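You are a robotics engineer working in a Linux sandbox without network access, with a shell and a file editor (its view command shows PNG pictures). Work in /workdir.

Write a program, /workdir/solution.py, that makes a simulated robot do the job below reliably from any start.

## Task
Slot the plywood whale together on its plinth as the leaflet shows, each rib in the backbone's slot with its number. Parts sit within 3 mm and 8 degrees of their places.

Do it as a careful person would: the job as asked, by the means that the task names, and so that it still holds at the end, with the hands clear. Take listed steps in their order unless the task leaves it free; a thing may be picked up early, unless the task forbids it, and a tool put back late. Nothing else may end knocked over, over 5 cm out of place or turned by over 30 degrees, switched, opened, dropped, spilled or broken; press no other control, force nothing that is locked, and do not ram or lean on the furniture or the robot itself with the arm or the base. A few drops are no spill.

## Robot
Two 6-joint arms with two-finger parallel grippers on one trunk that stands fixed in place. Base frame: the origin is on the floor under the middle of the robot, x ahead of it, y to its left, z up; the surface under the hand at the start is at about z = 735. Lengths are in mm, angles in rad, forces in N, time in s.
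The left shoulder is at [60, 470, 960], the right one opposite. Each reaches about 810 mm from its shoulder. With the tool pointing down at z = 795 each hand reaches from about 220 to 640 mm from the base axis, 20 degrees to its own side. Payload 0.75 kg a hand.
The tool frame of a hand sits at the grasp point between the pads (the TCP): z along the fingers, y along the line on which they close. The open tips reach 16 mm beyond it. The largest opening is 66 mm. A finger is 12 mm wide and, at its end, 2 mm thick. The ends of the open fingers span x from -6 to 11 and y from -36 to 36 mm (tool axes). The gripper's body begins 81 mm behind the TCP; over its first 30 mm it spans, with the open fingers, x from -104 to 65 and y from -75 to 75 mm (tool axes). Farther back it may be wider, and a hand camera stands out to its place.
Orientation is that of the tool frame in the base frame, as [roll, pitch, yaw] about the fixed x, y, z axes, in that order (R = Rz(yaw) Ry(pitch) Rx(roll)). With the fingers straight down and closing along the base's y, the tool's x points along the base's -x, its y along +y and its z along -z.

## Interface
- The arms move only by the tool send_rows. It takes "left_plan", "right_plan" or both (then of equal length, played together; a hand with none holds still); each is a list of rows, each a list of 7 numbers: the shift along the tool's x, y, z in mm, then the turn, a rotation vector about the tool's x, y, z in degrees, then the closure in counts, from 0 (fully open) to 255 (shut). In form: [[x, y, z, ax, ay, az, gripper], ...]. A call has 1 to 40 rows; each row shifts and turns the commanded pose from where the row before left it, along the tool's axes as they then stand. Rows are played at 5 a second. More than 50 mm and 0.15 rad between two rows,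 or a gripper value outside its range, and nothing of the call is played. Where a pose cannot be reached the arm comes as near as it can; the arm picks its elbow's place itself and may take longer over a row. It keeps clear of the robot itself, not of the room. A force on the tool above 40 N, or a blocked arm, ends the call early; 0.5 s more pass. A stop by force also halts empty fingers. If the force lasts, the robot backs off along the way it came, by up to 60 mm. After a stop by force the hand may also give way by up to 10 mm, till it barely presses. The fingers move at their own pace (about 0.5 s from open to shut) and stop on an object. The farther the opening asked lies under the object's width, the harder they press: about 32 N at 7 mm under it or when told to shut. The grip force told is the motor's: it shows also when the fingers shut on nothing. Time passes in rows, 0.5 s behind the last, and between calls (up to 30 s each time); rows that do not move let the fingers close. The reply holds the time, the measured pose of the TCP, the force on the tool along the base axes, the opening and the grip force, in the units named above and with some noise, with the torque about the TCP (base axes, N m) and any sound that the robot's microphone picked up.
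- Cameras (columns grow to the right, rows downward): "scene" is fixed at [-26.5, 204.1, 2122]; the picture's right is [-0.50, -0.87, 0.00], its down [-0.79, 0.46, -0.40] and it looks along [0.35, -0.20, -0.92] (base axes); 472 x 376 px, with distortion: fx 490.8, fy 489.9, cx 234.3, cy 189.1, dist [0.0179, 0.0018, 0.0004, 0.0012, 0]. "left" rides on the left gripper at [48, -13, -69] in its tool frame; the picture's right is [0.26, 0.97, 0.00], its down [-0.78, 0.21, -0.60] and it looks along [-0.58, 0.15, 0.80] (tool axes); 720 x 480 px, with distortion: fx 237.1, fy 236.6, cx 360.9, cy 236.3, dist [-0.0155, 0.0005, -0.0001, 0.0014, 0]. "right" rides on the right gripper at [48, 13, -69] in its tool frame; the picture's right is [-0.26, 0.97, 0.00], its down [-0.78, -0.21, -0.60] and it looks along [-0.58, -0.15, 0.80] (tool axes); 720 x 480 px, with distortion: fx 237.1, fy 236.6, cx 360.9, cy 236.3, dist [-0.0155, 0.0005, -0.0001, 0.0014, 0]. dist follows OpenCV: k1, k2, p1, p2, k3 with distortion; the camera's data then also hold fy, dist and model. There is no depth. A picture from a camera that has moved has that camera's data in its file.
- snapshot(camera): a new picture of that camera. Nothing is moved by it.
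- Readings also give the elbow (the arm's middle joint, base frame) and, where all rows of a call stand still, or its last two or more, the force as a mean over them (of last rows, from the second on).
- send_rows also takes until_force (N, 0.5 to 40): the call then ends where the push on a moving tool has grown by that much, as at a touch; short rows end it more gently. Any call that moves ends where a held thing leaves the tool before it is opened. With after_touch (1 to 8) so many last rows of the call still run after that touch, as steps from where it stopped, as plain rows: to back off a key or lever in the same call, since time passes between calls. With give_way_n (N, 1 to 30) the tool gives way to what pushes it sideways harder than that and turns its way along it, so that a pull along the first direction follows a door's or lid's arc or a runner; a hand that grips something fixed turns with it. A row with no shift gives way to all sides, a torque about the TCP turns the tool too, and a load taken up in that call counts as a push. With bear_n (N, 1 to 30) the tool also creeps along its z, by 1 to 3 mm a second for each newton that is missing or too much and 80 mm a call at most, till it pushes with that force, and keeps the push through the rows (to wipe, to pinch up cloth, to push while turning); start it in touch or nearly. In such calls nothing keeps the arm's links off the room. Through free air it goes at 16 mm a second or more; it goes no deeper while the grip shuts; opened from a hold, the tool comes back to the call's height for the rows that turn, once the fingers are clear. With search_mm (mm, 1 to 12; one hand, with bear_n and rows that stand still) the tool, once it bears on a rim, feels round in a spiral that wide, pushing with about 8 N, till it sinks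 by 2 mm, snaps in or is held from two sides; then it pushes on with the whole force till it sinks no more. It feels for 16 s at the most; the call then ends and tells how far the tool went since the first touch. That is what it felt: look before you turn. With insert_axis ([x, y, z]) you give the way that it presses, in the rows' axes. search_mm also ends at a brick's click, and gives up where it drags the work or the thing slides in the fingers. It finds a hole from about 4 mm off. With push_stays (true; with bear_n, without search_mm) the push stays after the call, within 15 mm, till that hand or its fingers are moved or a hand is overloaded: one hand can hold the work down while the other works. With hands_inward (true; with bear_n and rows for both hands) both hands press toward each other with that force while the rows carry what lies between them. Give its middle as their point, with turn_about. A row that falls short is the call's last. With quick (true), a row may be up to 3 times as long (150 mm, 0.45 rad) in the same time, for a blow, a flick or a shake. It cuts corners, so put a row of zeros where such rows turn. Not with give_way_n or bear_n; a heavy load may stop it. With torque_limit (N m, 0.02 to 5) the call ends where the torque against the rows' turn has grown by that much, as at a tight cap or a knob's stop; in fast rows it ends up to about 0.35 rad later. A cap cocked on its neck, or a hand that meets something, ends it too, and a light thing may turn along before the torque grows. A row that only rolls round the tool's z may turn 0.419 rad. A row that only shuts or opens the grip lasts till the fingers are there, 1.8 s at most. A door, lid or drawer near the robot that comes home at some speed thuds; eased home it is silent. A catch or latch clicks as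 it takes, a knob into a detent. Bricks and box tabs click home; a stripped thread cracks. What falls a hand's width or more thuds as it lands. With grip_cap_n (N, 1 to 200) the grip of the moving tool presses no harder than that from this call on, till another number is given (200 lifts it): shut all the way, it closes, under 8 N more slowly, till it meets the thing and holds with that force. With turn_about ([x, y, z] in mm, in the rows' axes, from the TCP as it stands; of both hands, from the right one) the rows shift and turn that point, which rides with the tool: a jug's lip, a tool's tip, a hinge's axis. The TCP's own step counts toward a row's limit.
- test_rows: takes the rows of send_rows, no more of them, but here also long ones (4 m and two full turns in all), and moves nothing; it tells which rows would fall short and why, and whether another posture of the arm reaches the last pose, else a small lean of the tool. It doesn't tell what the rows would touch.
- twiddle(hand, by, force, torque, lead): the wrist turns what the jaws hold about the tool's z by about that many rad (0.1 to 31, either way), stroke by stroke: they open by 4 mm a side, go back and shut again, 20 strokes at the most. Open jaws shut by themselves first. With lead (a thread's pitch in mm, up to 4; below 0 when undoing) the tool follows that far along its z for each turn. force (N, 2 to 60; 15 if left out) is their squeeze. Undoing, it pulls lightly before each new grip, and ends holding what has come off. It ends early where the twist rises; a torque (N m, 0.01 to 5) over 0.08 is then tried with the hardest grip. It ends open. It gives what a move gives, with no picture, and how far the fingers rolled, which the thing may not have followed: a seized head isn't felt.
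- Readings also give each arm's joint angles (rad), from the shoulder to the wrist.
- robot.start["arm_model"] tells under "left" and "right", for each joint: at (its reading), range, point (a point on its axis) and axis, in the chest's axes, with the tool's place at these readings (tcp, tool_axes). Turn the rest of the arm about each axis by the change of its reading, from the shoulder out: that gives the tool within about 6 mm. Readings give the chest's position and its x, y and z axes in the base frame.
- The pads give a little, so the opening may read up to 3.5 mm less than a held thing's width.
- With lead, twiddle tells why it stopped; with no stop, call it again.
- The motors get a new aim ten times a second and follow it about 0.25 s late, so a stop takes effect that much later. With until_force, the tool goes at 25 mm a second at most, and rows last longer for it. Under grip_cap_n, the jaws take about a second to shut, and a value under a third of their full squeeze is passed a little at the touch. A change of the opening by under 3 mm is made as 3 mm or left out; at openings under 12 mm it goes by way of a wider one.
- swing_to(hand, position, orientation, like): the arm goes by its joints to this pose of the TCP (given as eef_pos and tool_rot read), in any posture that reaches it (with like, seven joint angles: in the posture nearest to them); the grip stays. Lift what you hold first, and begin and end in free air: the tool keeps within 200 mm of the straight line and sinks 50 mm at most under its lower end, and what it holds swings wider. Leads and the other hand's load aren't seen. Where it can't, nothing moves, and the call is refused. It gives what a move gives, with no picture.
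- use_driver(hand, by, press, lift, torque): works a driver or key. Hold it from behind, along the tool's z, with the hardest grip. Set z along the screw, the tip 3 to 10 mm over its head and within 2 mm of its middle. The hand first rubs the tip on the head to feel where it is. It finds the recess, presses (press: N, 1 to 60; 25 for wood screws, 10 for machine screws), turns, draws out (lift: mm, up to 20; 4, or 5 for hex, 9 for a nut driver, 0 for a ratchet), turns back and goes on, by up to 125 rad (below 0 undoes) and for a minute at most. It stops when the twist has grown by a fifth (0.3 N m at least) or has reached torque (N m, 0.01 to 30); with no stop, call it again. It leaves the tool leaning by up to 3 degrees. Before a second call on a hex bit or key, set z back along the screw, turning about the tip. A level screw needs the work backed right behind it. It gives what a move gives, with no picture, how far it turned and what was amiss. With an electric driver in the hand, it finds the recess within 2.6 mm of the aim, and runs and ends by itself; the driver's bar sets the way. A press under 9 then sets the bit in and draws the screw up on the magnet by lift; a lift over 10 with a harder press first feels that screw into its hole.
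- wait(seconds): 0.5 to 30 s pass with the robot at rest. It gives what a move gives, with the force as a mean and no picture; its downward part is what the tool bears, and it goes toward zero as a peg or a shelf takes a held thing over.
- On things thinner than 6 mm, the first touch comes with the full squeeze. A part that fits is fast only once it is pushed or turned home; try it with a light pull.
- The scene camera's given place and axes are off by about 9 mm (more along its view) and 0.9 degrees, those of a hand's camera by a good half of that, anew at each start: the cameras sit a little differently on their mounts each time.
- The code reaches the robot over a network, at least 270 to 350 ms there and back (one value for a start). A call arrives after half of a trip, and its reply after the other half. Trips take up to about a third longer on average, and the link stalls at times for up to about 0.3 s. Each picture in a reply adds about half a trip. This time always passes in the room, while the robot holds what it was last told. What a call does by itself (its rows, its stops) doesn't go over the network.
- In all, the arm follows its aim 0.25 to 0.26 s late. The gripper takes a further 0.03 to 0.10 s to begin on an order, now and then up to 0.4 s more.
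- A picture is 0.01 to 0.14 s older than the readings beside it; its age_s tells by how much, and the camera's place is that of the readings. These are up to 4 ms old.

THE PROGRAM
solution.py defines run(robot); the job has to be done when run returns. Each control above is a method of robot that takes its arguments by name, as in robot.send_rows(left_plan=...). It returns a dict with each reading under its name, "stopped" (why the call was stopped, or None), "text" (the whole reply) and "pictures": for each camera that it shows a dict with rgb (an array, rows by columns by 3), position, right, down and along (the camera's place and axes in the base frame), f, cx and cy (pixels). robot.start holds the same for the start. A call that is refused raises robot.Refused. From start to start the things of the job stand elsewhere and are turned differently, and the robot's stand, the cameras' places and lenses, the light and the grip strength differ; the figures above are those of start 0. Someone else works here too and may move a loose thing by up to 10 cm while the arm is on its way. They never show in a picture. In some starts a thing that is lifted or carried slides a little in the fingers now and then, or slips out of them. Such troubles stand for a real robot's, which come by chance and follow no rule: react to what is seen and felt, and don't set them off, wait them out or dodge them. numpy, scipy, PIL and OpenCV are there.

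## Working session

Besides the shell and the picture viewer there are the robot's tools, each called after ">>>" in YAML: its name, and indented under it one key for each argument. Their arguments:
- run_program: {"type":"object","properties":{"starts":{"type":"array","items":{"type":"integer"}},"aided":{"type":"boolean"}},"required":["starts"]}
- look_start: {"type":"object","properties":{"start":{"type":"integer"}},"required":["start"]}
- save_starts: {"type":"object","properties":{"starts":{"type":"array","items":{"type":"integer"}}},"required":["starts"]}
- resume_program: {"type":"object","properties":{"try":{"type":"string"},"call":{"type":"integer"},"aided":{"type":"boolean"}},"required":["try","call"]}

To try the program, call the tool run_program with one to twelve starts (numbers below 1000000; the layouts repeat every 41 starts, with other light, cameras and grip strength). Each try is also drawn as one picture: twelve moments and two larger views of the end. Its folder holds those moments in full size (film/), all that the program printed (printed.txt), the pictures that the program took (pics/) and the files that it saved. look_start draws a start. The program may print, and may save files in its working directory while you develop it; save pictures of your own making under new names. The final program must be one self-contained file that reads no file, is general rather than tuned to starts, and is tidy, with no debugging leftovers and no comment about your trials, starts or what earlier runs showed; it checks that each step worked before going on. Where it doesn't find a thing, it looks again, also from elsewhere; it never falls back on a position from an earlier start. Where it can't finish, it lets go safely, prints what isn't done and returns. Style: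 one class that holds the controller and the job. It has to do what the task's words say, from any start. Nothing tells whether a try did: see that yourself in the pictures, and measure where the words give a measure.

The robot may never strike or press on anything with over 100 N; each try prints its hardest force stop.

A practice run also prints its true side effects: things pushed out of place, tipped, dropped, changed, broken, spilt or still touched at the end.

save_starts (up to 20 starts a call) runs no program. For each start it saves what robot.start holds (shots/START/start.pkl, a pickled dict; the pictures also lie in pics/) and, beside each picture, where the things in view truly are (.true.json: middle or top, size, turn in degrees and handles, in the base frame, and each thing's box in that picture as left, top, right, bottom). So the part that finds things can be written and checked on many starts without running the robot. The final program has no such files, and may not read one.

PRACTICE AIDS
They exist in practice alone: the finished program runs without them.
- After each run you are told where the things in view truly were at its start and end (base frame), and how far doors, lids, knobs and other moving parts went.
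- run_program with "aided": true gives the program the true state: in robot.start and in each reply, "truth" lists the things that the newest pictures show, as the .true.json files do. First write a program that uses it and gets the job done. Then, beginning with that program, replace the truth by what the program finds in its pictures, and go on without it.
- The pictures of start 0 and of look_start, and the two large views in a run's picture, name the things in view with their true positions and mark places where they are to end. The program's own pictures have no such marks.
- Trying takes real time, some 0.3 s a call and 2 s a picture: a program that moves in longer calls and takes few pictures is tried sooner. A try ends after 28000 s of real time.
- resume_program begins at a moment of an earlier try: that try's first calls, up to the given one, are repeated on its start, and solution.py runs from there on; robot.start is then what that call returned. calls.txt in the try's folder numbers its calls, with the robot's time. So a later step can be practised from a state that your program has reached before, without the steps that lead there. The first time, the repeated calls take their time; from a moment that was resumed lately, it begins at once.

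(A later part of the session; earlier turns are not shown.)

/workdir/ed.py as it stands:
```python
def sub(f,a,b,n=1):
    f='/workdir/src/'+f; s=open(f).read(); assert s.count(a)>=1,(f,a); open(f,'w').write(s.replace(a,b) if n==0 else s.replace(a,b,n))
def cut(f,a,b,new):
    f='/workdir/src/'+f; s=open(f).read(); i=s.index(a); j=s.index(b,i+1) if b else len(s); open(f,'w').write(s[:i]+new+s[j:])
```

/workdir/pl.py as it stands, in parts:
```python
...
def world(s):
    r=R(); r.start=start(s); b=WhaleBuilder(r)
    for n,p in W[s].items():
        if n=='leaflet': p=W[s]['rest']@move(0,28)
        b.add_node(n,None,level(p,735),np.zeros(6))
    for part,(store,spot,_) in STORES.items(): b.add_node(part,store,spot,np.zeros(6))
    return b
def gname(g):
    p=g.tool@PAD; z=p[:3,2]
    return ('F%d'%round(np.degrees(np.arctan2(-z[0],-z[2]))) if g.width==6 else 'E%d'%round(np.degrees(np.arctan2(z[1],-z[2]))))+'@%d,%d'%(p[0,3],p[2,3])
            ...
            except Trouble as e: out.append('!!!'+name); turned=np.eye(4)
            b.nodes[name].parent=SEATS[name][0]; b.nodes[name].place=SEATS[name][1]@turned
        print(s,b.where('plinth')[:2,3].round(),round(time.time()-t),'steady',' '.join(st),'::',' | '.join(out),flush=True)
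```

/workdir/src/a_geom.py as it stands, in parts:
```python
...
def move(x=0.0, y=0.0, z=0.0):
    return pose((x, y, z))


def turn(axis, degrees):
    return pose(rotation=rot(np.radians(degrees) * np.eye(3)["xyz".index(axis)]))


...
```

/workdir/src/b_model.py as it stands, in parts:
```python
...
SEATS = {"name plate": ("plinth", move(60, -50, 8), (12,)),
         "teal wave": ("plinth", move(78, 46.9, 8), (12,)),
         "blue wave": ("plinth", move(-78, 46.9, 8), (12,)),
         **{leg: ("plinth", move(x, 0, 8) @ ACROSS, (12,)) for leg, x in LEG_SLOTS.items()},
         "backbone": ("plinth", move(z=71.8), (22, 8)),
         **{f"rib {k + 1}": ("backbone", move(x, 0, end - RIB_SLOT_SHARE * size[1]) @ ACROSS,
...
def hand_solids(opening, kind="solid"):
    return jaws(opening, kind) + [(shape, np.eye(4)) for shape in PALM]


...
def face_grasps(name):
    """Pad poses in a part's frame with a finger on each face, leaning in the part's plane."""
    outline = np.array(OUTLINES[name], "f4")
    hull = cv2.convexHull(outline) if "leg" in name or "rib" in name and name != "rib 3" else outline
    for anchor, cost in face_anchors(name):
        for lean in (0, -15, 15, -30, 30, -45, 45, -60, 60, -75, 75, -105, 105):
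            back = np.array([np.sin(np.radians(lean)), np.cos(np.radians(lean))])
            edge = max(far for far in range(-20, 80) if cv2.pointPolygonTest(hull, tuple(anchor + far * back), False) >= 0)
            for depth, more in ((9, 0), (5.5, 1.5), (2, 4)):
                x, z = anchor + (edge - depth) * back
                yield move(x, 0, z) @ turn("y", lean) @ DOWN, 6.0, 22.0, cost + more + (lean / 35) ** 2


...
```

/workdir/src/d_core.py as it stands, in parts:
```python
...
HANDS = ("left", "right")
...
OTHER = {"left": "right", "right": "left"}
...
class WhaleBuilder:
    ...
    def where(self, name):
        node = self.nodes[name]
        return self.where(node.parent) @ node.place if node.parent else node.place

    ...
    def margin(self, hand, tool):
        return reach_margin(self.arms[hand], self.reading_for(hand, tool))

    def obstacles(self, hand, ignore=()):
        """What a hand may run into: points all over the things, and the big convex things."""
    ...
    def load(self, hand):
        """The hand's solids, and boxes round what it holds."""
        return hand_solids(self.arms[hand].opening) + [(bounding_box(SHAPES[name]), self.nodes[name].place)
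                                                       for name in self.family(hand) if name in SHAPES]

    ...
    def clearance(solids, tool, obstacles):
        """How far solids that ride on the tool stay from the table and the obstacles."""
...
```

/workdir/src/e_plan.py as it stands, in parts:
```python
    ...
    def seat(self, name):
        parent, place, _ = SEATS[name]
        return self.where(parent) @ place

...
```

```bash
cd /workdir && export OMP_NUM_THREADS=1 && diff old/src_027/b_model.py src/b_model.py | head -80; python - <<'E'
import pickle,numpy as np
W=pickle.load(open('worlds.pkl','rb'))
np.set_printoptions(precision=0,suppress=True)
for s in sorted(W):
    print(s,*[f"{n[:6]} {p[0,3]:.0f},{p[1,3]:.0f},{np.degrees(np.arctan2(p[1,0],p[0,0])):.0f} |" for n,p in W[s].items() if n!='leaflet'])
E
```

```text
112c112
< SHAPES["trunk"] = block(-200, 175, -600, 600, -300, -108)
---
> SHAPES["trunk"] = block(-200, 178, -600, 600, -300, -130)
149,151c149,151
< def knuckle(side):
<     front = [(-20, 3, -22), (16, 3, -22), (16, 27, -22), (-20, 27, -22)]
<     back = [(-32, 2, -72), (31, 2, -72), (31, 62, -72), (-32, 62, -72)]
---
> def knuckle(side, reach):
>     front = [(-20, 3, -22), (16, 3, -22), (16, 13 + reach / 4.5, -22), (-20, 13 + reach / 4.5, -22)]
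>     back = [(-30, 2, -78), (28, 2, -78), (28, reach, -78), (-30, reach, -78)]
155,157c155,158
< JAWS = {(side, shown): (finger(side, BLACK if shown else HIDDEN), knuckle(side))
<         for side in (1, -1) for shown in (False, True)}
< PALM = [block(-32, 32, -75, 75, -120, -72), block(-106, -30, -28, 28, -158, -88),
---
> # A finger as it is, as it masks the hand camera's view, and as it shows there.
> JAWS = {(side, kind): (finger(side, material), knuckle(side, reach)) for side in (1, -1)
>         for kind, material, reach in (("solid", HIDDEN, 32), ("mask", HIDDEN, 68), ("shown", BLACK, 68))}
> PALM = [block(-32, 32, -75, 75, -120, -78), block(-106, -30, -28, 28, -158, -88),
162,163c163,164
< def jaws(opening, shown=False):
<     return [(shape, move(y=side * opening / 2)) for side in (1, -1) for shape in JAWS[side, shown]]
---
> def jaws(opening, kind):
>     return [(shape, move(y=side * opening / 2)) for side in (1, -1) for shape in JAWS[side, kind]]
166,167c167,168
< def hand_solids(opening):
<     return jaws(opening) + [(shape, np.eye(4)) for shape in PALM]
---
> def hand_solids(opening, kind="solid"):
>     return jaws(opening, kind) + [(shape, np.eye(4)) for shape in PALM]
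208c209
<             for cant in (0, -13, 13, -26, 26, 36):
---
>             for cant in (0, -6, 6, -12, 12):
211c212
<                 yield pad, 35.4 * cos + 6 * abs(sin), 12.0, (tilt / 35) ** 2 + (cant / 12) ** 2
---
>                 yield pad, 35.4 * cos + 6 * abs(sin), 12.0, (tilt / 35) ** 2 + (cant / 8) ** 2
223c224
<         holds = [(0, 0.47 * height + up, width - abs(up) / 10, min(12, 66 - width), 3 + abs(up) / 8) for up in (2, 12, -10)]
---
>         holds = [(0, 0.47 * height + up, width, min(12, 66 - width), 3 + abs(up - 1) / 3) for up in (1, 4, -6)]
230a232,252
> def narrows(name):
>     """Where a part that lies flat is taken across: a point, the direction in degrees, and the width there."""
>     if "rib" in name:
>         width, height = RIB_SIZES[int(name[4:]) - 1]
>         return [(0, 47 if name == "rib 3" else 0.47 * height, 0, width)]
>     return {"plate": [(x, 17, 90, 34) for x in (0, -22, 22)],
>             "wave": [(0, 18, 90, 36), (-23.3, 13, 90, 26), (23.3, 13, 90, 26)],
>             "leg": [(0, 45, 0, 29.6), (0, 76, 0, 27.2)],
>             "backbone": [(x, 17, 90, 34) for x in (-64, -40, -16, -112)],
>             "fluke": [(0, -1.6, 90, 35.4)],
>             "spout": [(0, 16, 0, 23), (0, 31, 0, 19.5)]}[name.split()[-1]]
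> 
> 
> def flat_grasps(name):
>     """Pad poses in a part's frame with the fingertips beside two edges, down at the face that it lies on."""
>     for (x, z, across, width), face, tilt in product(narrows(name), (-90, 90), (0, -20, 20, -35, 35)):
>         back = 8.3 + (5 * abs(np.sin(np.radians(tilt))) - 2.7) / np.cos(np.radians(tilt))
>         pad = move(x, 0, z) @ turn("y", across) @ turn("x", face) @ ACROSS @ turn("y", tilt) @ move(z=-back)
>         yield pad, width, min(14, 66 - width), 12 + (tilt / 20) ** 2
> 
> 
234,235c256,258
<     for pad, width, slack, cost in [*face_grasps(name), *edge_grasps(name)]:
<         for flip in (0, 180):
---
>     for kind in (face_grasps, edge_grasps, flat_grasps):
>         axial = kind is flat_grasps or kind is edge_grasps and name in ("backbone", "fluke")
>         for (pad, width, slack, cost), flip in product(kind(name), (0, 180)):
238,240c261
<                 yield Record(tool=tool, width=width, slack=slack, cost=cost,
<                              axial=width > 7 and name in ("backbone", "fluke"))
< 
---
>                 yield Record(tool=tool, width=width, slack=slack, cost=cost, axial=axial)
0 plinth 418,-26,-85 | rest 546,-66,-87 | block 279,-79,-95 | left r 529,372,-100 | right  482,-391,-86 |
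1 plinth 493,50,-95 | rest 663,31,-90 | block 261,22,-95 | left r 470,418,-82 | right  483,-325,-82 |
2 plinth 452,-46,-92 | rest 567,-60,-92 | block 289,-145,-115 | left r 428,368,-105 | right  452,-414,-77 |
3 plinth 485,-2,-99 | rest 629,-29,-90 | block 328,-78,-78 | left r 527,321,-90 | right  577,-401,-117 |
4 plinth 532,50,-87 | rest 679,56,-87 | block 411,-22,-82 | left r 567,438,-86 | right  536,-283,-92 |
5 plinth 494,61,-84 | rest 623,-14,-91 | block 344,-11,-70 | left r 532,401,-80 | right  575,-346,-84 |
6 plinth 441,7,-94 | rest 585,90,-90 | block 305,116,-80 | left r 467,351,-103 | right  434,-364,-90 |
7 plinth 520,147,-88 | rest 656,56,-84 | block 394,73,-83 | left r 607,482,-86 | right  579,-272,-97 |
8 plinth 378,19,-84 | rest 509,66,-89 | block 223,-62,-86 | left r 408,432,-89 | right  419,-327,-84 |
9 plinth 495,65,-85 | rest 635,79,-85 | block 368,-53,-92 | left r 538,470,-73 | right  476,-307,-96 |
10 plinth 475,-34,-83 | rest 652,26,-88 | block 348,-127,-64 | left r 511,413,-78 | right  539,-340,-93 |
11 plinth 482,63,-92 | rest 603,61,-90 | block 201,-47,-111 | left r 516,427,-93 | right  549,-352,-86 |
12 plinth 517,62,-94 | rest 683,95,-90 | block 395,7,-86 | left r 625,482,-91 | right  578,-299,-84 |
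13 plinth 433,-107,-94 | rest 590,-78,-93 | block 306,-125,-101 | left r 539,271,-90 | right  436,-404,-89 |
14 plinth 411,38,-93 | rest 598,54,-85 | block 283,89,-92 | left r 484,421,-88 | right  440,-351,-116 |
15 plinth 432,69,-100 | rest 571,79,-95 | block 292,-74,-88 | left r 426,485,-75 | right  540,-276,-98 |
16 plinth 465,66,-91 | rest 607,37,-88 | block 324,-22,-72 | left r 574,426,-77 | right  463,-333,-91 |
17 plinth 532,113,-94 | rest 680,71,-93 | block 370,1,-88 | left r 546,449,-86 | right  595,-285,-79 |
18 plinth 440,20,-84 | rest 578,-8,-89 | block 302,-166,-106 | left r 466,348,-89 | right  482,-385,-106 |
19 plinth 442,-16,-88 | rest 571,-58,-96 | block 280,-153,-84 | left r 547,322,-77 | right  509,-422,-103 |
```

```bash
cd /workdir && export OMP_NUM_THREADS=1 && cat > t.py <<'E'
from pl import *
s=int(sys.argv[1]); name=sys.argv[2]; b=world(s)
if b.where('plinth')[0,3]>480:
    inward=-b.where('plinth')[:3,1]; room=(b.where('block')-b.where('plinth'))[:3,3]@inward-102
    b.nodes['plinth'].place=move(*(inward*min(max(room,0),30)))@b.where('plinth')
for n in SEATS:
    if n==name: break
    b.nodes[n].parent=SEATS[n][0]; b.nodes[n].place=SEATS[n][1]
G=b.grasps[name]
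for hand in HANDS:
  for what,place,lift,slack in (('pick',b.where(name),25,16),('seat',b.seat(name),SEATS[name][2][0]+8,7),('seat180',b.seat(name)@turn('z',180),SEATS[name][2][0]+8,7)):
    ob=b.obstacles(hand,[name,OTHER[hand]]); out=[]
    for g in G:
        tool=place@g.tool
        if tool[2,2]>-.2: continue
        r=min(b.margin(hand,move(z=z)@tool) for z in (0,lift))
        if r>-8: out.append(f"{gname(g)}:{r:.0f}/{b.clearance(hand_solids(g.width+min(g.slack,slack)),tool@move(z=-2.5*g.axial),ob):.1f}")
    print(hand,what,' '.join(out[:40]))
E
python t.py 5 'rib 7'
```

```text
left pick 
left seat F0@0,63:4/3.5 F0@0,63:7/3.6 F0@0,67:3/4.9 F0@0,67:6/5.0 F0@0,70:2/6.3 F0@0,70:5/6.5 F-15@-5,62:39/3.3 F-15@-5,62:40/3.5 F-15@-6,66:40/4.8 F-15@-6,66:41/4.9 F-15@-6,69:39/6.2 F-15@-6,69:41/6.4 F-30@-9,60:47/3.4 F-30@-10,60:47/3.6 F-30@-11,63:48/4.8 F-30@-11,63:48/5.0 F-30@-13,67:49/6.2 F-30@-13,67:49/6.4 F-45@-13,57:48/3.3 F-45@-13,57:47/3.5 F-45@-15,59:48/4.7 F-45@-15,59:48/4.9 F-45@-18,62:49/6.1 F-45@-18,62:49/6.3 F-60@-15,52:42/3.3 F-60@-15,52:41/3.5 F-60@-18,54:43/4.7 F-60@-18,54:42/4.9 F-60@-21,56:43/6.1 F-60@-21,56:43/6.3 F-75@-16,48:31/3.2 F-75@-16,48:30/0.2 F-75@-19,48:32/4.7 F-75@-19,48:31/0.8 F-75@-23,49:32/6.1 F-75@-23,49:31/1.5 F0@0,63:4/3.2 F0@0,63:7/3.4 F0@0,66:3/4.7 F0@0,66:6/4.8
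left seat180 F0@0,63:7/3.6 F0@0,63:4/3.5 F0@0,67:6/5.0 F0@0,67:3/4.9 F0@0,70:5/6.5 F0@0,70:2/6.3 F15@5,62:40/3.5 F15@5,62:39/3.3 F15@6,66:41/4.9 F15@6,66:40/4.8 F15@6,69:41/6.4 F15@6,69:39/6.2 F30@9,60:47/3.6 F30@9,60:47/3.4 F30@11,63:48/5.0 F30@11,63:48/4.8 F30@13,67:49/6.4 F30@13,67:49/6.2 F45@13,57:47/3.5 F45@13,57:48/3.3 F45@15,59:48/4.9 F45@15,59:48/4.7 F45@18,62:49/6.3 F45@18,62:49/6.1 F60@15,52:41/3.5 F60@15,52:42/3.3 F60@18,54:42/4.9 F60@18,54:43/4.7 F60@21,56:43/6.3 F60@21,56:43/6.1 F75@16,48:30/0.2 F75@16,48:31/3.2 F75@19,48:31/0.8 F75@19,48:32/4.7 F75@23,49:31/1.5 F75@23,49:32/6.1 F0@0,63:7/3.4 F0@0,63:4/3.2 F0@0,66:6/4.8 F0@0,66:3/4.7
right pick E12@0,35:18/13.8 E24@0,35:32/11.9 E36@0,35:-3/10.3 E36@0,35:-5/11.6 E70@0,35:-7/-30.0 E12@0,38:18/16.5 E24@0,38:32/14.7 E36@0,38:-3/12.1 E36@0,38:-5/13.9 E70@0,38:-7/-27.0 E12@0,28:17/7.0 E24@0,28:30/6.5 E36@0,28:-5/6.2 E36@0,28:-6/6.1 E70@0,28:-7/-37.0 E70@0,36:-7/-27.6 E55@0,39:-4/-18.0 E55@0,39:-2/-5.6
right seat F-30@-10,60:-6/3.6 F-30@-11,63:-6/5.0 F-30@-13,67:-6/6.4 F-45@-13,57:18/3.3 F-45@-13,57:19/3.5 F-45@-15,59:19/4.7 F-45@-15,59:20/4.9 F-45@-18,62:20/6.1 F-45@-18,62:21/6.3 F-60@-15,52:18/3.3 F-60@-15,52:18/3.5 F-60@-18,54:19/4.7 F-60@-18,54:19/4.9 F-60@-21,56:20/6.1 F-60@-21,56:20/6.3 F-75@-16,48:11/3.2 F-75@-16,48:10/0.2 F-75@-19,48:12/4.7 F-75@-19,48:11/0.8 F-75@-23,49:12/6.1 F-75@-23,49:11/1.5 F-30@-14,55:-5/2.3 F-30@-15,55:-2/2.5 F-30@-16,58:-5/3.7 F-30@-16,58:-2/4.0 F-30@-18,61:-4/5.1 F-30@-18,61:-2/5.4 F-45@-18,47:18/1.9 F-45@-18,47:18/2.3 F-45@-20,49:19/3.3 F-45@-20,49:19/3.7 F-45@-23,52:20/4.7 F-45@-23,52:20/5.0 F-60@-19,40:17/2.0 F-60@-19,40:16/2.4 F-60@-22,41:17/3.5 F-60@-22,41:17/3.8 F-60@-25,43:18/4.9 F-60@-25,43:18/5.3 F-75@-18,33:8/2.5
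right seat180 F30@9,60:-6/3.6 F30@11,63:-6/5.0 F30@13,67:-6/6.4 F45@13,57:19/3.5 F45@13,57:18/3.3 F45@15,59:20/4.9 F45@15,59:19/4.7 F45@18,62:21/6.3 F45@18,62:20/6.1 F60@15,52:18/3.5 F60@15,52:18/3.3 F60@18,54:19/4.9 F60@18,54:19/4.7 F60@21,56:20/6.3 F60@21,56:20/6.1 F75@16,48:10/0.2 F75@16,48:11/3.2 F75@19,48:11/0.8 F75@19,48:12/4.7 F75@23,49:11/1.5 F75@23,49:12/6.1 F30@14,55:-2/2.5 F30@15,55:-5/2.3 F30@16,58:-2/4.0 F30@16,58:-5/3.7 F30@18,61:-2/5.4 F30@18,61:-4/5.1 F45@18,47:18/2.3 F45@18,47:18/1.9 F45@20,49:19/3.7 F45@20,49:19/3.3 F45@23,52:20/5.0 F45@23,52:20/4.7 F60@19,40:16/2.4 F60@19,40:17/2.0 F60@22,41:17/3.8 F60@22,41:17/3.5 F60@25,43:18/5.3 F60@25,43:18/4.9 F75@18,33:7/-4.9
```

```bash
cd /workdir && export OMP_NUM_THREADS=1 && sed -i 's/        if tool\[2,2\]>-.2: continue/        if tool[2,2]>-.2 or len(sys.argv)>3 and (g.width>7)!=(sys.argv[3]=="E"): continue/; s/if r>-8/if r>-25/' t.py && python t.py 5 'rib 7' E | cut -c1-900;  python t.py 17 'rib 7' E | cut -c1-900
```

```text
left pick 
left seat E0@0,35:15/6.5 E0@0,35:11/8.9 E-12@0,35:37/4.6 E-12@0,35:35/6.5 E12@0,35:-18/9.8 E12@0,35:-22/14.0 E-24@0,35:45/4.2 E-24@0,35:44/-3.9 E-36@0,35:38/-14.7 E-36@0,35:39/-12.7 E-50@0,35:37/-28.0 E-50@0,35:37/-16.4 E-70@0,35:38/-27.0 E-70@0,35:39/-21.0 E0@0,38:14/6.5 E0@0,38:10/9.2 E-12@0,38:37/4.9 E-12@0,38:36/6.9 E12@0,38:-19/9.9 E12@0,38:-22/14.0 E-24@0,38:46/4.2 E-24@0,38:45/-1.1 E-36@0,38:39/-12.4 E-36@0,38:40/-10.9 E-50@0,38:37/-28.0 E-50@0,38:37/-17.1 E-70@0,38:39/-27.0 E-70@0,38:40/-20.2 E0@0,28:16/5.5 E0@0,28:12/7.9 E-12@0,28:36/4.1 E-12@0,28:34/1.4 E12@0,28:-17/8.0 E12@0,28:-20/14.0 E-24@0,28:44/3.4 E-24@0,28:43/-10.3 E-36@0,28:37/-18.9 E-36@0,28:38/-15.0 E-50@0,28:37/-28.0 E-50@0,28:36/-16.8
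left seat180 E0@0,35:11/8.9 E0@0,35:15/6.5 E-12@0,35:-22/14.0 E-12@0,35:-18/9.8 E12@0,35:35/6.5 E12@0,35:37/4.6 E24@0,35:44/-3.9 E24@0,35:45/4.2 E36@0,35:39/-12.7 E36@0,35:38/-14.7 E50@0,35:37/-16.4 E50@0,35:37/-28.0 E70@0,35:39/-21.0 E70@0,35:38/-27.0 E0@0,38:10/9.2 E0@0,38:14/6.5 E-12@0,38:-22/14.0 E-12@0,38:-19/9.9 E12@0,38:36/6.9 E12@0,38:37/4.9 E24@0,38:45/-1.1 E24@0,38:46/4.2 E36@0,38:40/-10.9 E36@0,38:39/-12.4 E50@0,38:37/-17.1 E50@0,38:37/-28.0 E70@0,38:40/-20.2 E70@0,38:39/-27.0 E0@0,28:12/7.9 E0@0,28:16/5.5 E-12@0,28:-20/14.0 E-12@0,28:-17/8.0 E12@0,28:34/1.4 E12@0,28:36/4.1 E24@0,28:43/-10.3 E24@0,28:44/3.4 E36@0,28:38/-15.0 E36@0,28:37/-18.9 E50@0,28:36/-16.8 E50@0,28:37/-28.0
right pick E0@0,35:-18/14.4 E0@0,35:-12/14.4 E12@0,35:18/13.8 E12@0,35:-10/13.0 E24@0,35:32/11.9 E24@0,35:-9/10.6 E36@0,35:-3/10.3 E36@0,35:-5/11.6 E50@0,35:-19/-10.5 E50@0,35:-18/-1.2 E70@0,35:-11/-13.9 E70@0,35:-7/-30.0 E0@0,38:-17/17.4 E0@0,38:-13/17.3 E12@0,38:18/16.5 E12@0,38:-10/15.9 E24@0,38:32/14.7 E24@0,38:-9/13.3 E36@0,38:-3/12.1 E36@0,38:-5/13.9 E50@0,38:-20/-8.2 E50@0,38:-18/0.7 E70@0,38:-11/-14.2 E70@0,38:-7/-27.0 E0@0,28:-19/7.4 E0@0,28:-11/7.4 E12@0,28:17/7.0 E12@0,28:-10/6.5 E24@0,28:30/6.5 E24@0,28:-8/6.1 E36@0,28:-5/6.2 E36@0,28:-6/6.1 E50@0,28:-18/-12.9 E50@0,28:-16/-5.7 E70@0,28:-11/-18.0 E70@0,28:-7/-37.0 E70@0,36:-11/-18.0 E70@0,36:-7/-27.6 E55@0,39:-4/-18.0 E55@0,39:-2/-5.6
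right seat E24@0,35:-19/12.4 E24@0,35:-16/11.6 E36@0,35:8/2.1 E36@0,35:11/0.7 E50@0,35:16/-12.3 E50@0,35:16/-24.9 E70@0,35:12/-17.3 E70@0,35:11/-23.7 E24@0,38:-20/12.5 E24@0,38:-16/11.6 E36@0,38:8/4.0 E36@0,38:11/3.2 E50@0,38:17/-10.4 E50@0,38:17/-22.6 E70@0,38:13/-17.2 E70@0,38:12/-25.0 E24@0,28:-18/11.0 E24@0,28:-15/11.5 E36@0,28:8/-2.4 E36@0,28:10/-3.8 E50@0,28:15/-16.3 E50@0,28:15/-27.0 E70@0,28:10/-19.9 E70@0,28:10/-24.9 E70@0,36:13/-17.8 E70@0,36:13/-23.1 E55@0,39:19/-15.8 E55@0,39:19/-25.9
right seat180 E-24@0,35:-16/11.6 E-24@0,35:-19/12.4 E-36@0,35:11/0.7 E-36@0,35:8/2.1 E-50@0,35:16/-24.9 E-50@0,35:16/-12.3 E-70@0,35:11/-23.7 E-70@0,35:12/-17.3 E-24@0,38:-16/11.6 E-24@0,38:-20/12.5 E-36@0,38:11/3.2 E-36@0,38:8/4.0 E-50@0,38:17/-22.6 E-50@0,38:17/-10.4 E-70@0,38:12/-25.0 E-70@0,38:13/-17.2 E-24@0,28:-15/11.5 E-24@0,28:-18/11.0 E-36@0,28:10/-3.8 E-36@0,28:8/-2.4 E-50@0,28:15/-27.0 E-50@0,28:15/-16.3 E-70@0,28:10/-24.9 E-70@0,28:10/-19.9 E-70@0,36:13/-23.1 E-70@0,36:13/-17.8 E-55@0,39:19/-25.9 E-55@0,39:19/-15.8
left pick 
left seat E0@0,35:23/6.5 E0@0,35:21/8.9 E-12@0,35:36/4.6 E-12@0,35:35/6.5 E12@0,35:-1/9.8 E12@0,35:-3/14.0 E-24@0,35:41/4.2 E-24@0,35:41/-3.9 E24@0,35:-24/12.4 E-36@0,35:43/-14.7 E-36@0,35:43/-12.7 E-50@0,35:40/-28.0 E-50@0,35:40/-16.4 E-70@0,35:28/-27.0 E-70@0,35:29/-21.0 E0@0,38:23/6.5 E0@0,38:20/9.2 E-12@0,38:37/4.9 E-12@0,38:36/6.9 E12@0,38:-1/9.9 E12@0,38:-4/14.0 E-24@0,38:42/4.2 E-24@0,38:41/-1.1 E24@0,38:-24/12.5 E-36@0,38:43/-12.4 E-36@0,38:43/-10.9 E-50@0,38:40/-28.0 E-50@0,38:41/-17.1 E-70@0,38:29/-27.0 E-70@0,38:30/-20.2 E0@0,28:25/5.5 E0@0,28:22/7.9 E-12@0,28:35/4.1 E-12@0,28:34/1.4 E12@0,28:1/8.0 E12@0,28:-2/14.0 E-24@0,28:40/3.4 E-24@0,28:40/-10.3 E24@0,28:-23/11.0 E-36@0,28:41/-18.9
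left seat180 E0@0,35:21/8.9 E0@0,35:23/6.5 E-12@0,35:-3/14.0 E-12@0,35:-1/9.8 E12@0,35:35/6.5 E12@0,35:36/4.6 E-24@0,35:-24/12.4 E24@0,35:41/-3.9 E24@0,35:41/4.2 E36@0,35:43/-12.7 E36@0,35:43/-14.7 E50@0,35:40/-16.4 E50@0,35:40/-28.0 E70@0,35:29/-21.0 E70@0,35:28/-27.0 E0@0,38:20/9.2 E0@0,38:23/6.5 E-12@0,38:-4/14.0 E-12@0,38:-1/9.9 E12@0,38:36/6.9 E12@0,38:37/4.9 E-24@0,38:-24/12.5 E24@0,38:41/-1.1 E24@0,38:42/4.2 E36@0,38:43/-10.9 E36@0,38:43/-12.4 E50@0,38:41/-17.1 E50@0,38:40/-28.0 E70@0,38:30/-20.2 E70@0,38:29/-27.0 E0@0,28:22/7.9 E0@0,28:25/5.5 E-12@0,28:-2/14.0 E-12@0,28:1/8.0 E12@0,28:34/1.4 E12@0,28:35/4.1 E-24@0,28:-23/11.0 E24@0,28:40/-10.3 E24@0,28:40/3.4 E36@0,28:41/-15.0
right pick E12@0,35:-8/13.8 E12@0,35:-9/13.0 E24@0,35:18/11.9 E24@0,35:-7/10.6 E36@0,35:8/10.3 E36@0,35:-2/11.6 E50@0,35:-25/-1.2 E70@0,35:-8/-13.9 E70@0,35:-3/-30.0 E12@0,38:-8/16.5 E12@0,38:-9/15.9 E24@0,38:18/14.7 E24@0,38:-7/13.3 E36@0,38:9/12.1 E36@0,38:-2/13.9 E50@0,38:-25/-8.2 E50@0,38:-25/0.7 E70@0,38:-8/-14.2 E70@0,38:-3/-27.0 E12@0,28:-9/7.0 E12@0,28:-9/6.5 E24@0,28:17/6.5 E24@0,28:-7/6.1 E36@0,28:7/6.2 E36@0,28:-1/6.1 E50@0,28:-25/-12.9 E50@0,28:-24/-5.7 E70@0,28:-8/-18.0 E70@0,28:-3/-37.0 E70@0,36:-8/-18.0 E70@0,36:-3/-27.6 E55@0,39:-13/-18.0 E55@0,39:-12/-5.6
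right seat E50@0,35:-21/-12.3 E50@0,35:-22/-24.9 E70@0,35:-6/-17.3 E70@0,35:-7/-23.7 E50@0,38:-21/-10.4 E50@0,38:-21/-22.6 E70@0,38:-6/-17.2 E70@0,38:-6/-25.0 E50@0,28:-22/-16.3 E50@0,28:-23/-27.0 E70@0,28:-8/-19.9 E70@0,28:-9/-24.9 E70@0,36:-3/-17.8 E70@0,36:-4/-23.1 E55@0,39:-6/-15.8 E55@0,39:-5/-25.9
right seat180 E-50@0,35:-22/-24.9 E-50@0,35:-21/-12.3 E-70@0,35:-7/-23.7 E-70@0,35:-6/-17.3 E-50@0,38:-21/-22.6 E-50@0,38:-21/-10.4 E-70@0,38:-6/-25.0 E-70@0,38:-6/-17.2 E-50@0,28:-23/-27.0 E-50@0,28:-22/-16.3 E-70@0,28:-9/-24.9 E-70@0,28:-8/-19.9 E-70@0,36:-4/-23.1 E-70@0,36:-3/-17.8 E-55@0,39:-5/-25.9 E-55@0,39:-6/-15.8
```

```bash
cd /workdir && export OMP_NUM_THREADS=1 && python - <<'E'
from ed import *
sub('b_model.py',"for lean in (0, -15, 15, -30, 30, -45, 45, -60, 60, -75, 75, -105, 105):","for lean in (0, -15, 15, -30, 30, -45, 45, -60, 60, -75, 75, -105, 105, -135, 135, -160, 160):")
sub('b_model.py',"cost + more + (lean / 35) ** 2","cost + more + min(abs(lean) / 35, 3) ** 2")
s=open('pl.py').read()
s=s.replace("            b.nodes[name].parent=SEATS[name][0]; b.nodes[name].place=SEATS[name][1]@turned\n","""            b.nodes[name].parent=SEATS[name][0]; b.nodes[name].place=SEATS[name][1]@turned
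            if name=='name plate' and b.where('plinth')[0,3]>480:
                inward=-b.where('plinth')[:3,1]; room=(b.where('block')-b.where('plinth'))[:3,3]@inward-102
                b.nodes['plinth'].place=move(*(inward*min(max(room,3),30)))@b.where('plinth')
""")
open('pl.py','w').write(s)
E
(timeout 550 python pl.py 5 7 12 9 > /tmp/p1.txt 2>&1 & timeout 550 python pl.py 4 17 3 10 > /tmp/p2.txt 2>&1; wait); cat /tmp/p1.txt /tmp/p2.txt
```

```text
5 [464.  58.] 47 steady 17 17 14 28 29 28 30 30 17 :: tealwave[48,14] rF30 | frontleg[23,55] lE12 | hindleg[24,20] rE36 | backbone[4,46] lE45 | rib1[52,56] lE-12 | rib7[32,19] rE24>lF-160>rF45 | rib8[4,18] rE36 | rib11[36,20] rE12 | rib12[40,28] rE12
7 [494. 146.] 73 steady 7 7 7 x x 30 30 30 7 :: nameplate[51,9] rF45 | tealwave[45,24] rF45>lF-30 | frontleg[21,56] lE36 | hindleg[13,37] rE55>lF-60 | backbone[12,23] lE45 | rib1[49,62] lE0 | rib4[23,33] lE24 | rib5[25,26] lE24 | rib7[10,35] rF30>lF-45 | rib8[20,46] rE36>lF-160>rF45>lF-30 | rib9[18,51] rF45>lF-30 | rib10[45,41] rF15>lF-60 | rib11[23,8] rF45 | rib12[19,13] rE36 | fluke[6,30] rE90
12 [501.  63.] 51 steady 15 14 14 24 27 29 29 29 16 :: frontleg[11,44] lE36 | hindleg[22,15] rE36 | backbone[14,25] lE45 | rib1[45,45] lE0 | rib3[6,56] lF15 | rib4[18,44] lE24 | rib5[16,40] lE24 | rib7[28,47] rE24>lF-160>rF-45>lF30 | rib8[13,11] rE36 | rib9[13,18] rF45 | rib11[10,28] rE24 | rib12[42,23] rE12
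9 [465.  62.] 44 steady 18 16 15 27 28 30 30 30 18 :: frontleg[22,55] lE12 | backbone[21,42] lE36 | rib1[51,60] lE0 | rib11[26,31] rE-24 | rib12[34,27] rE-12
4 [509.  49.] 38 steady 15 14 14 25 26 28 28 28 16 :: tealwave[53,6] rF45 | frontleg[24,45] lE24 | hindleg[24,10] rE36 | backbone[7,44] lE54 | rib1[55,45] lE0 | rib4[11,49] lF-15 | rib5[11,42] lF-15 | rib7[18,7] rF45 | rib12[18,28] rE24
17 [502. 115.] 95 steady 10 10 10 x 30 x 30 30 10 :: tealwave[30,8] rF45 | frontleg[33,50] lE24 | hindleg[11,5] rE36>lF-75>rE50 | backbone[12,26] lE54 | rib1[50,52] lE0 | rib7[18,42] rE24>lF-160>rF-45>lF30 | rib8[13,45] rE24>lF-160>rF-45>lF30 | rib9[5,47] rF15>lF-60 | rib10[14,1] rF45 | rib11[6,34] rF15>lF-60 | rib12[15,20] rE24
3 [455.   3.] 42 steady 23 23 23 28 28 28 28 28 23 :: frontleg[33,42] lE24 | hindleg[24,41] rE24 | backbone[7,32] lE54 | rib1[26,48] lE12 | rib9[29,36] rE12 | rib10[36,43] rE-12 | rib11[45,50] rE12 | rib12[32,46] rE0
10 [475. -34.] 43 steady 24 23 23 17 25 25 25 25 24 :: hindleg[30,35] rE24 | backbone[8,36] lE54 | rib9[40,31] rE12 | rib10[39,38] rE-12 | rib11[40,42] rE12 | rib12[30,46] rE-12
```

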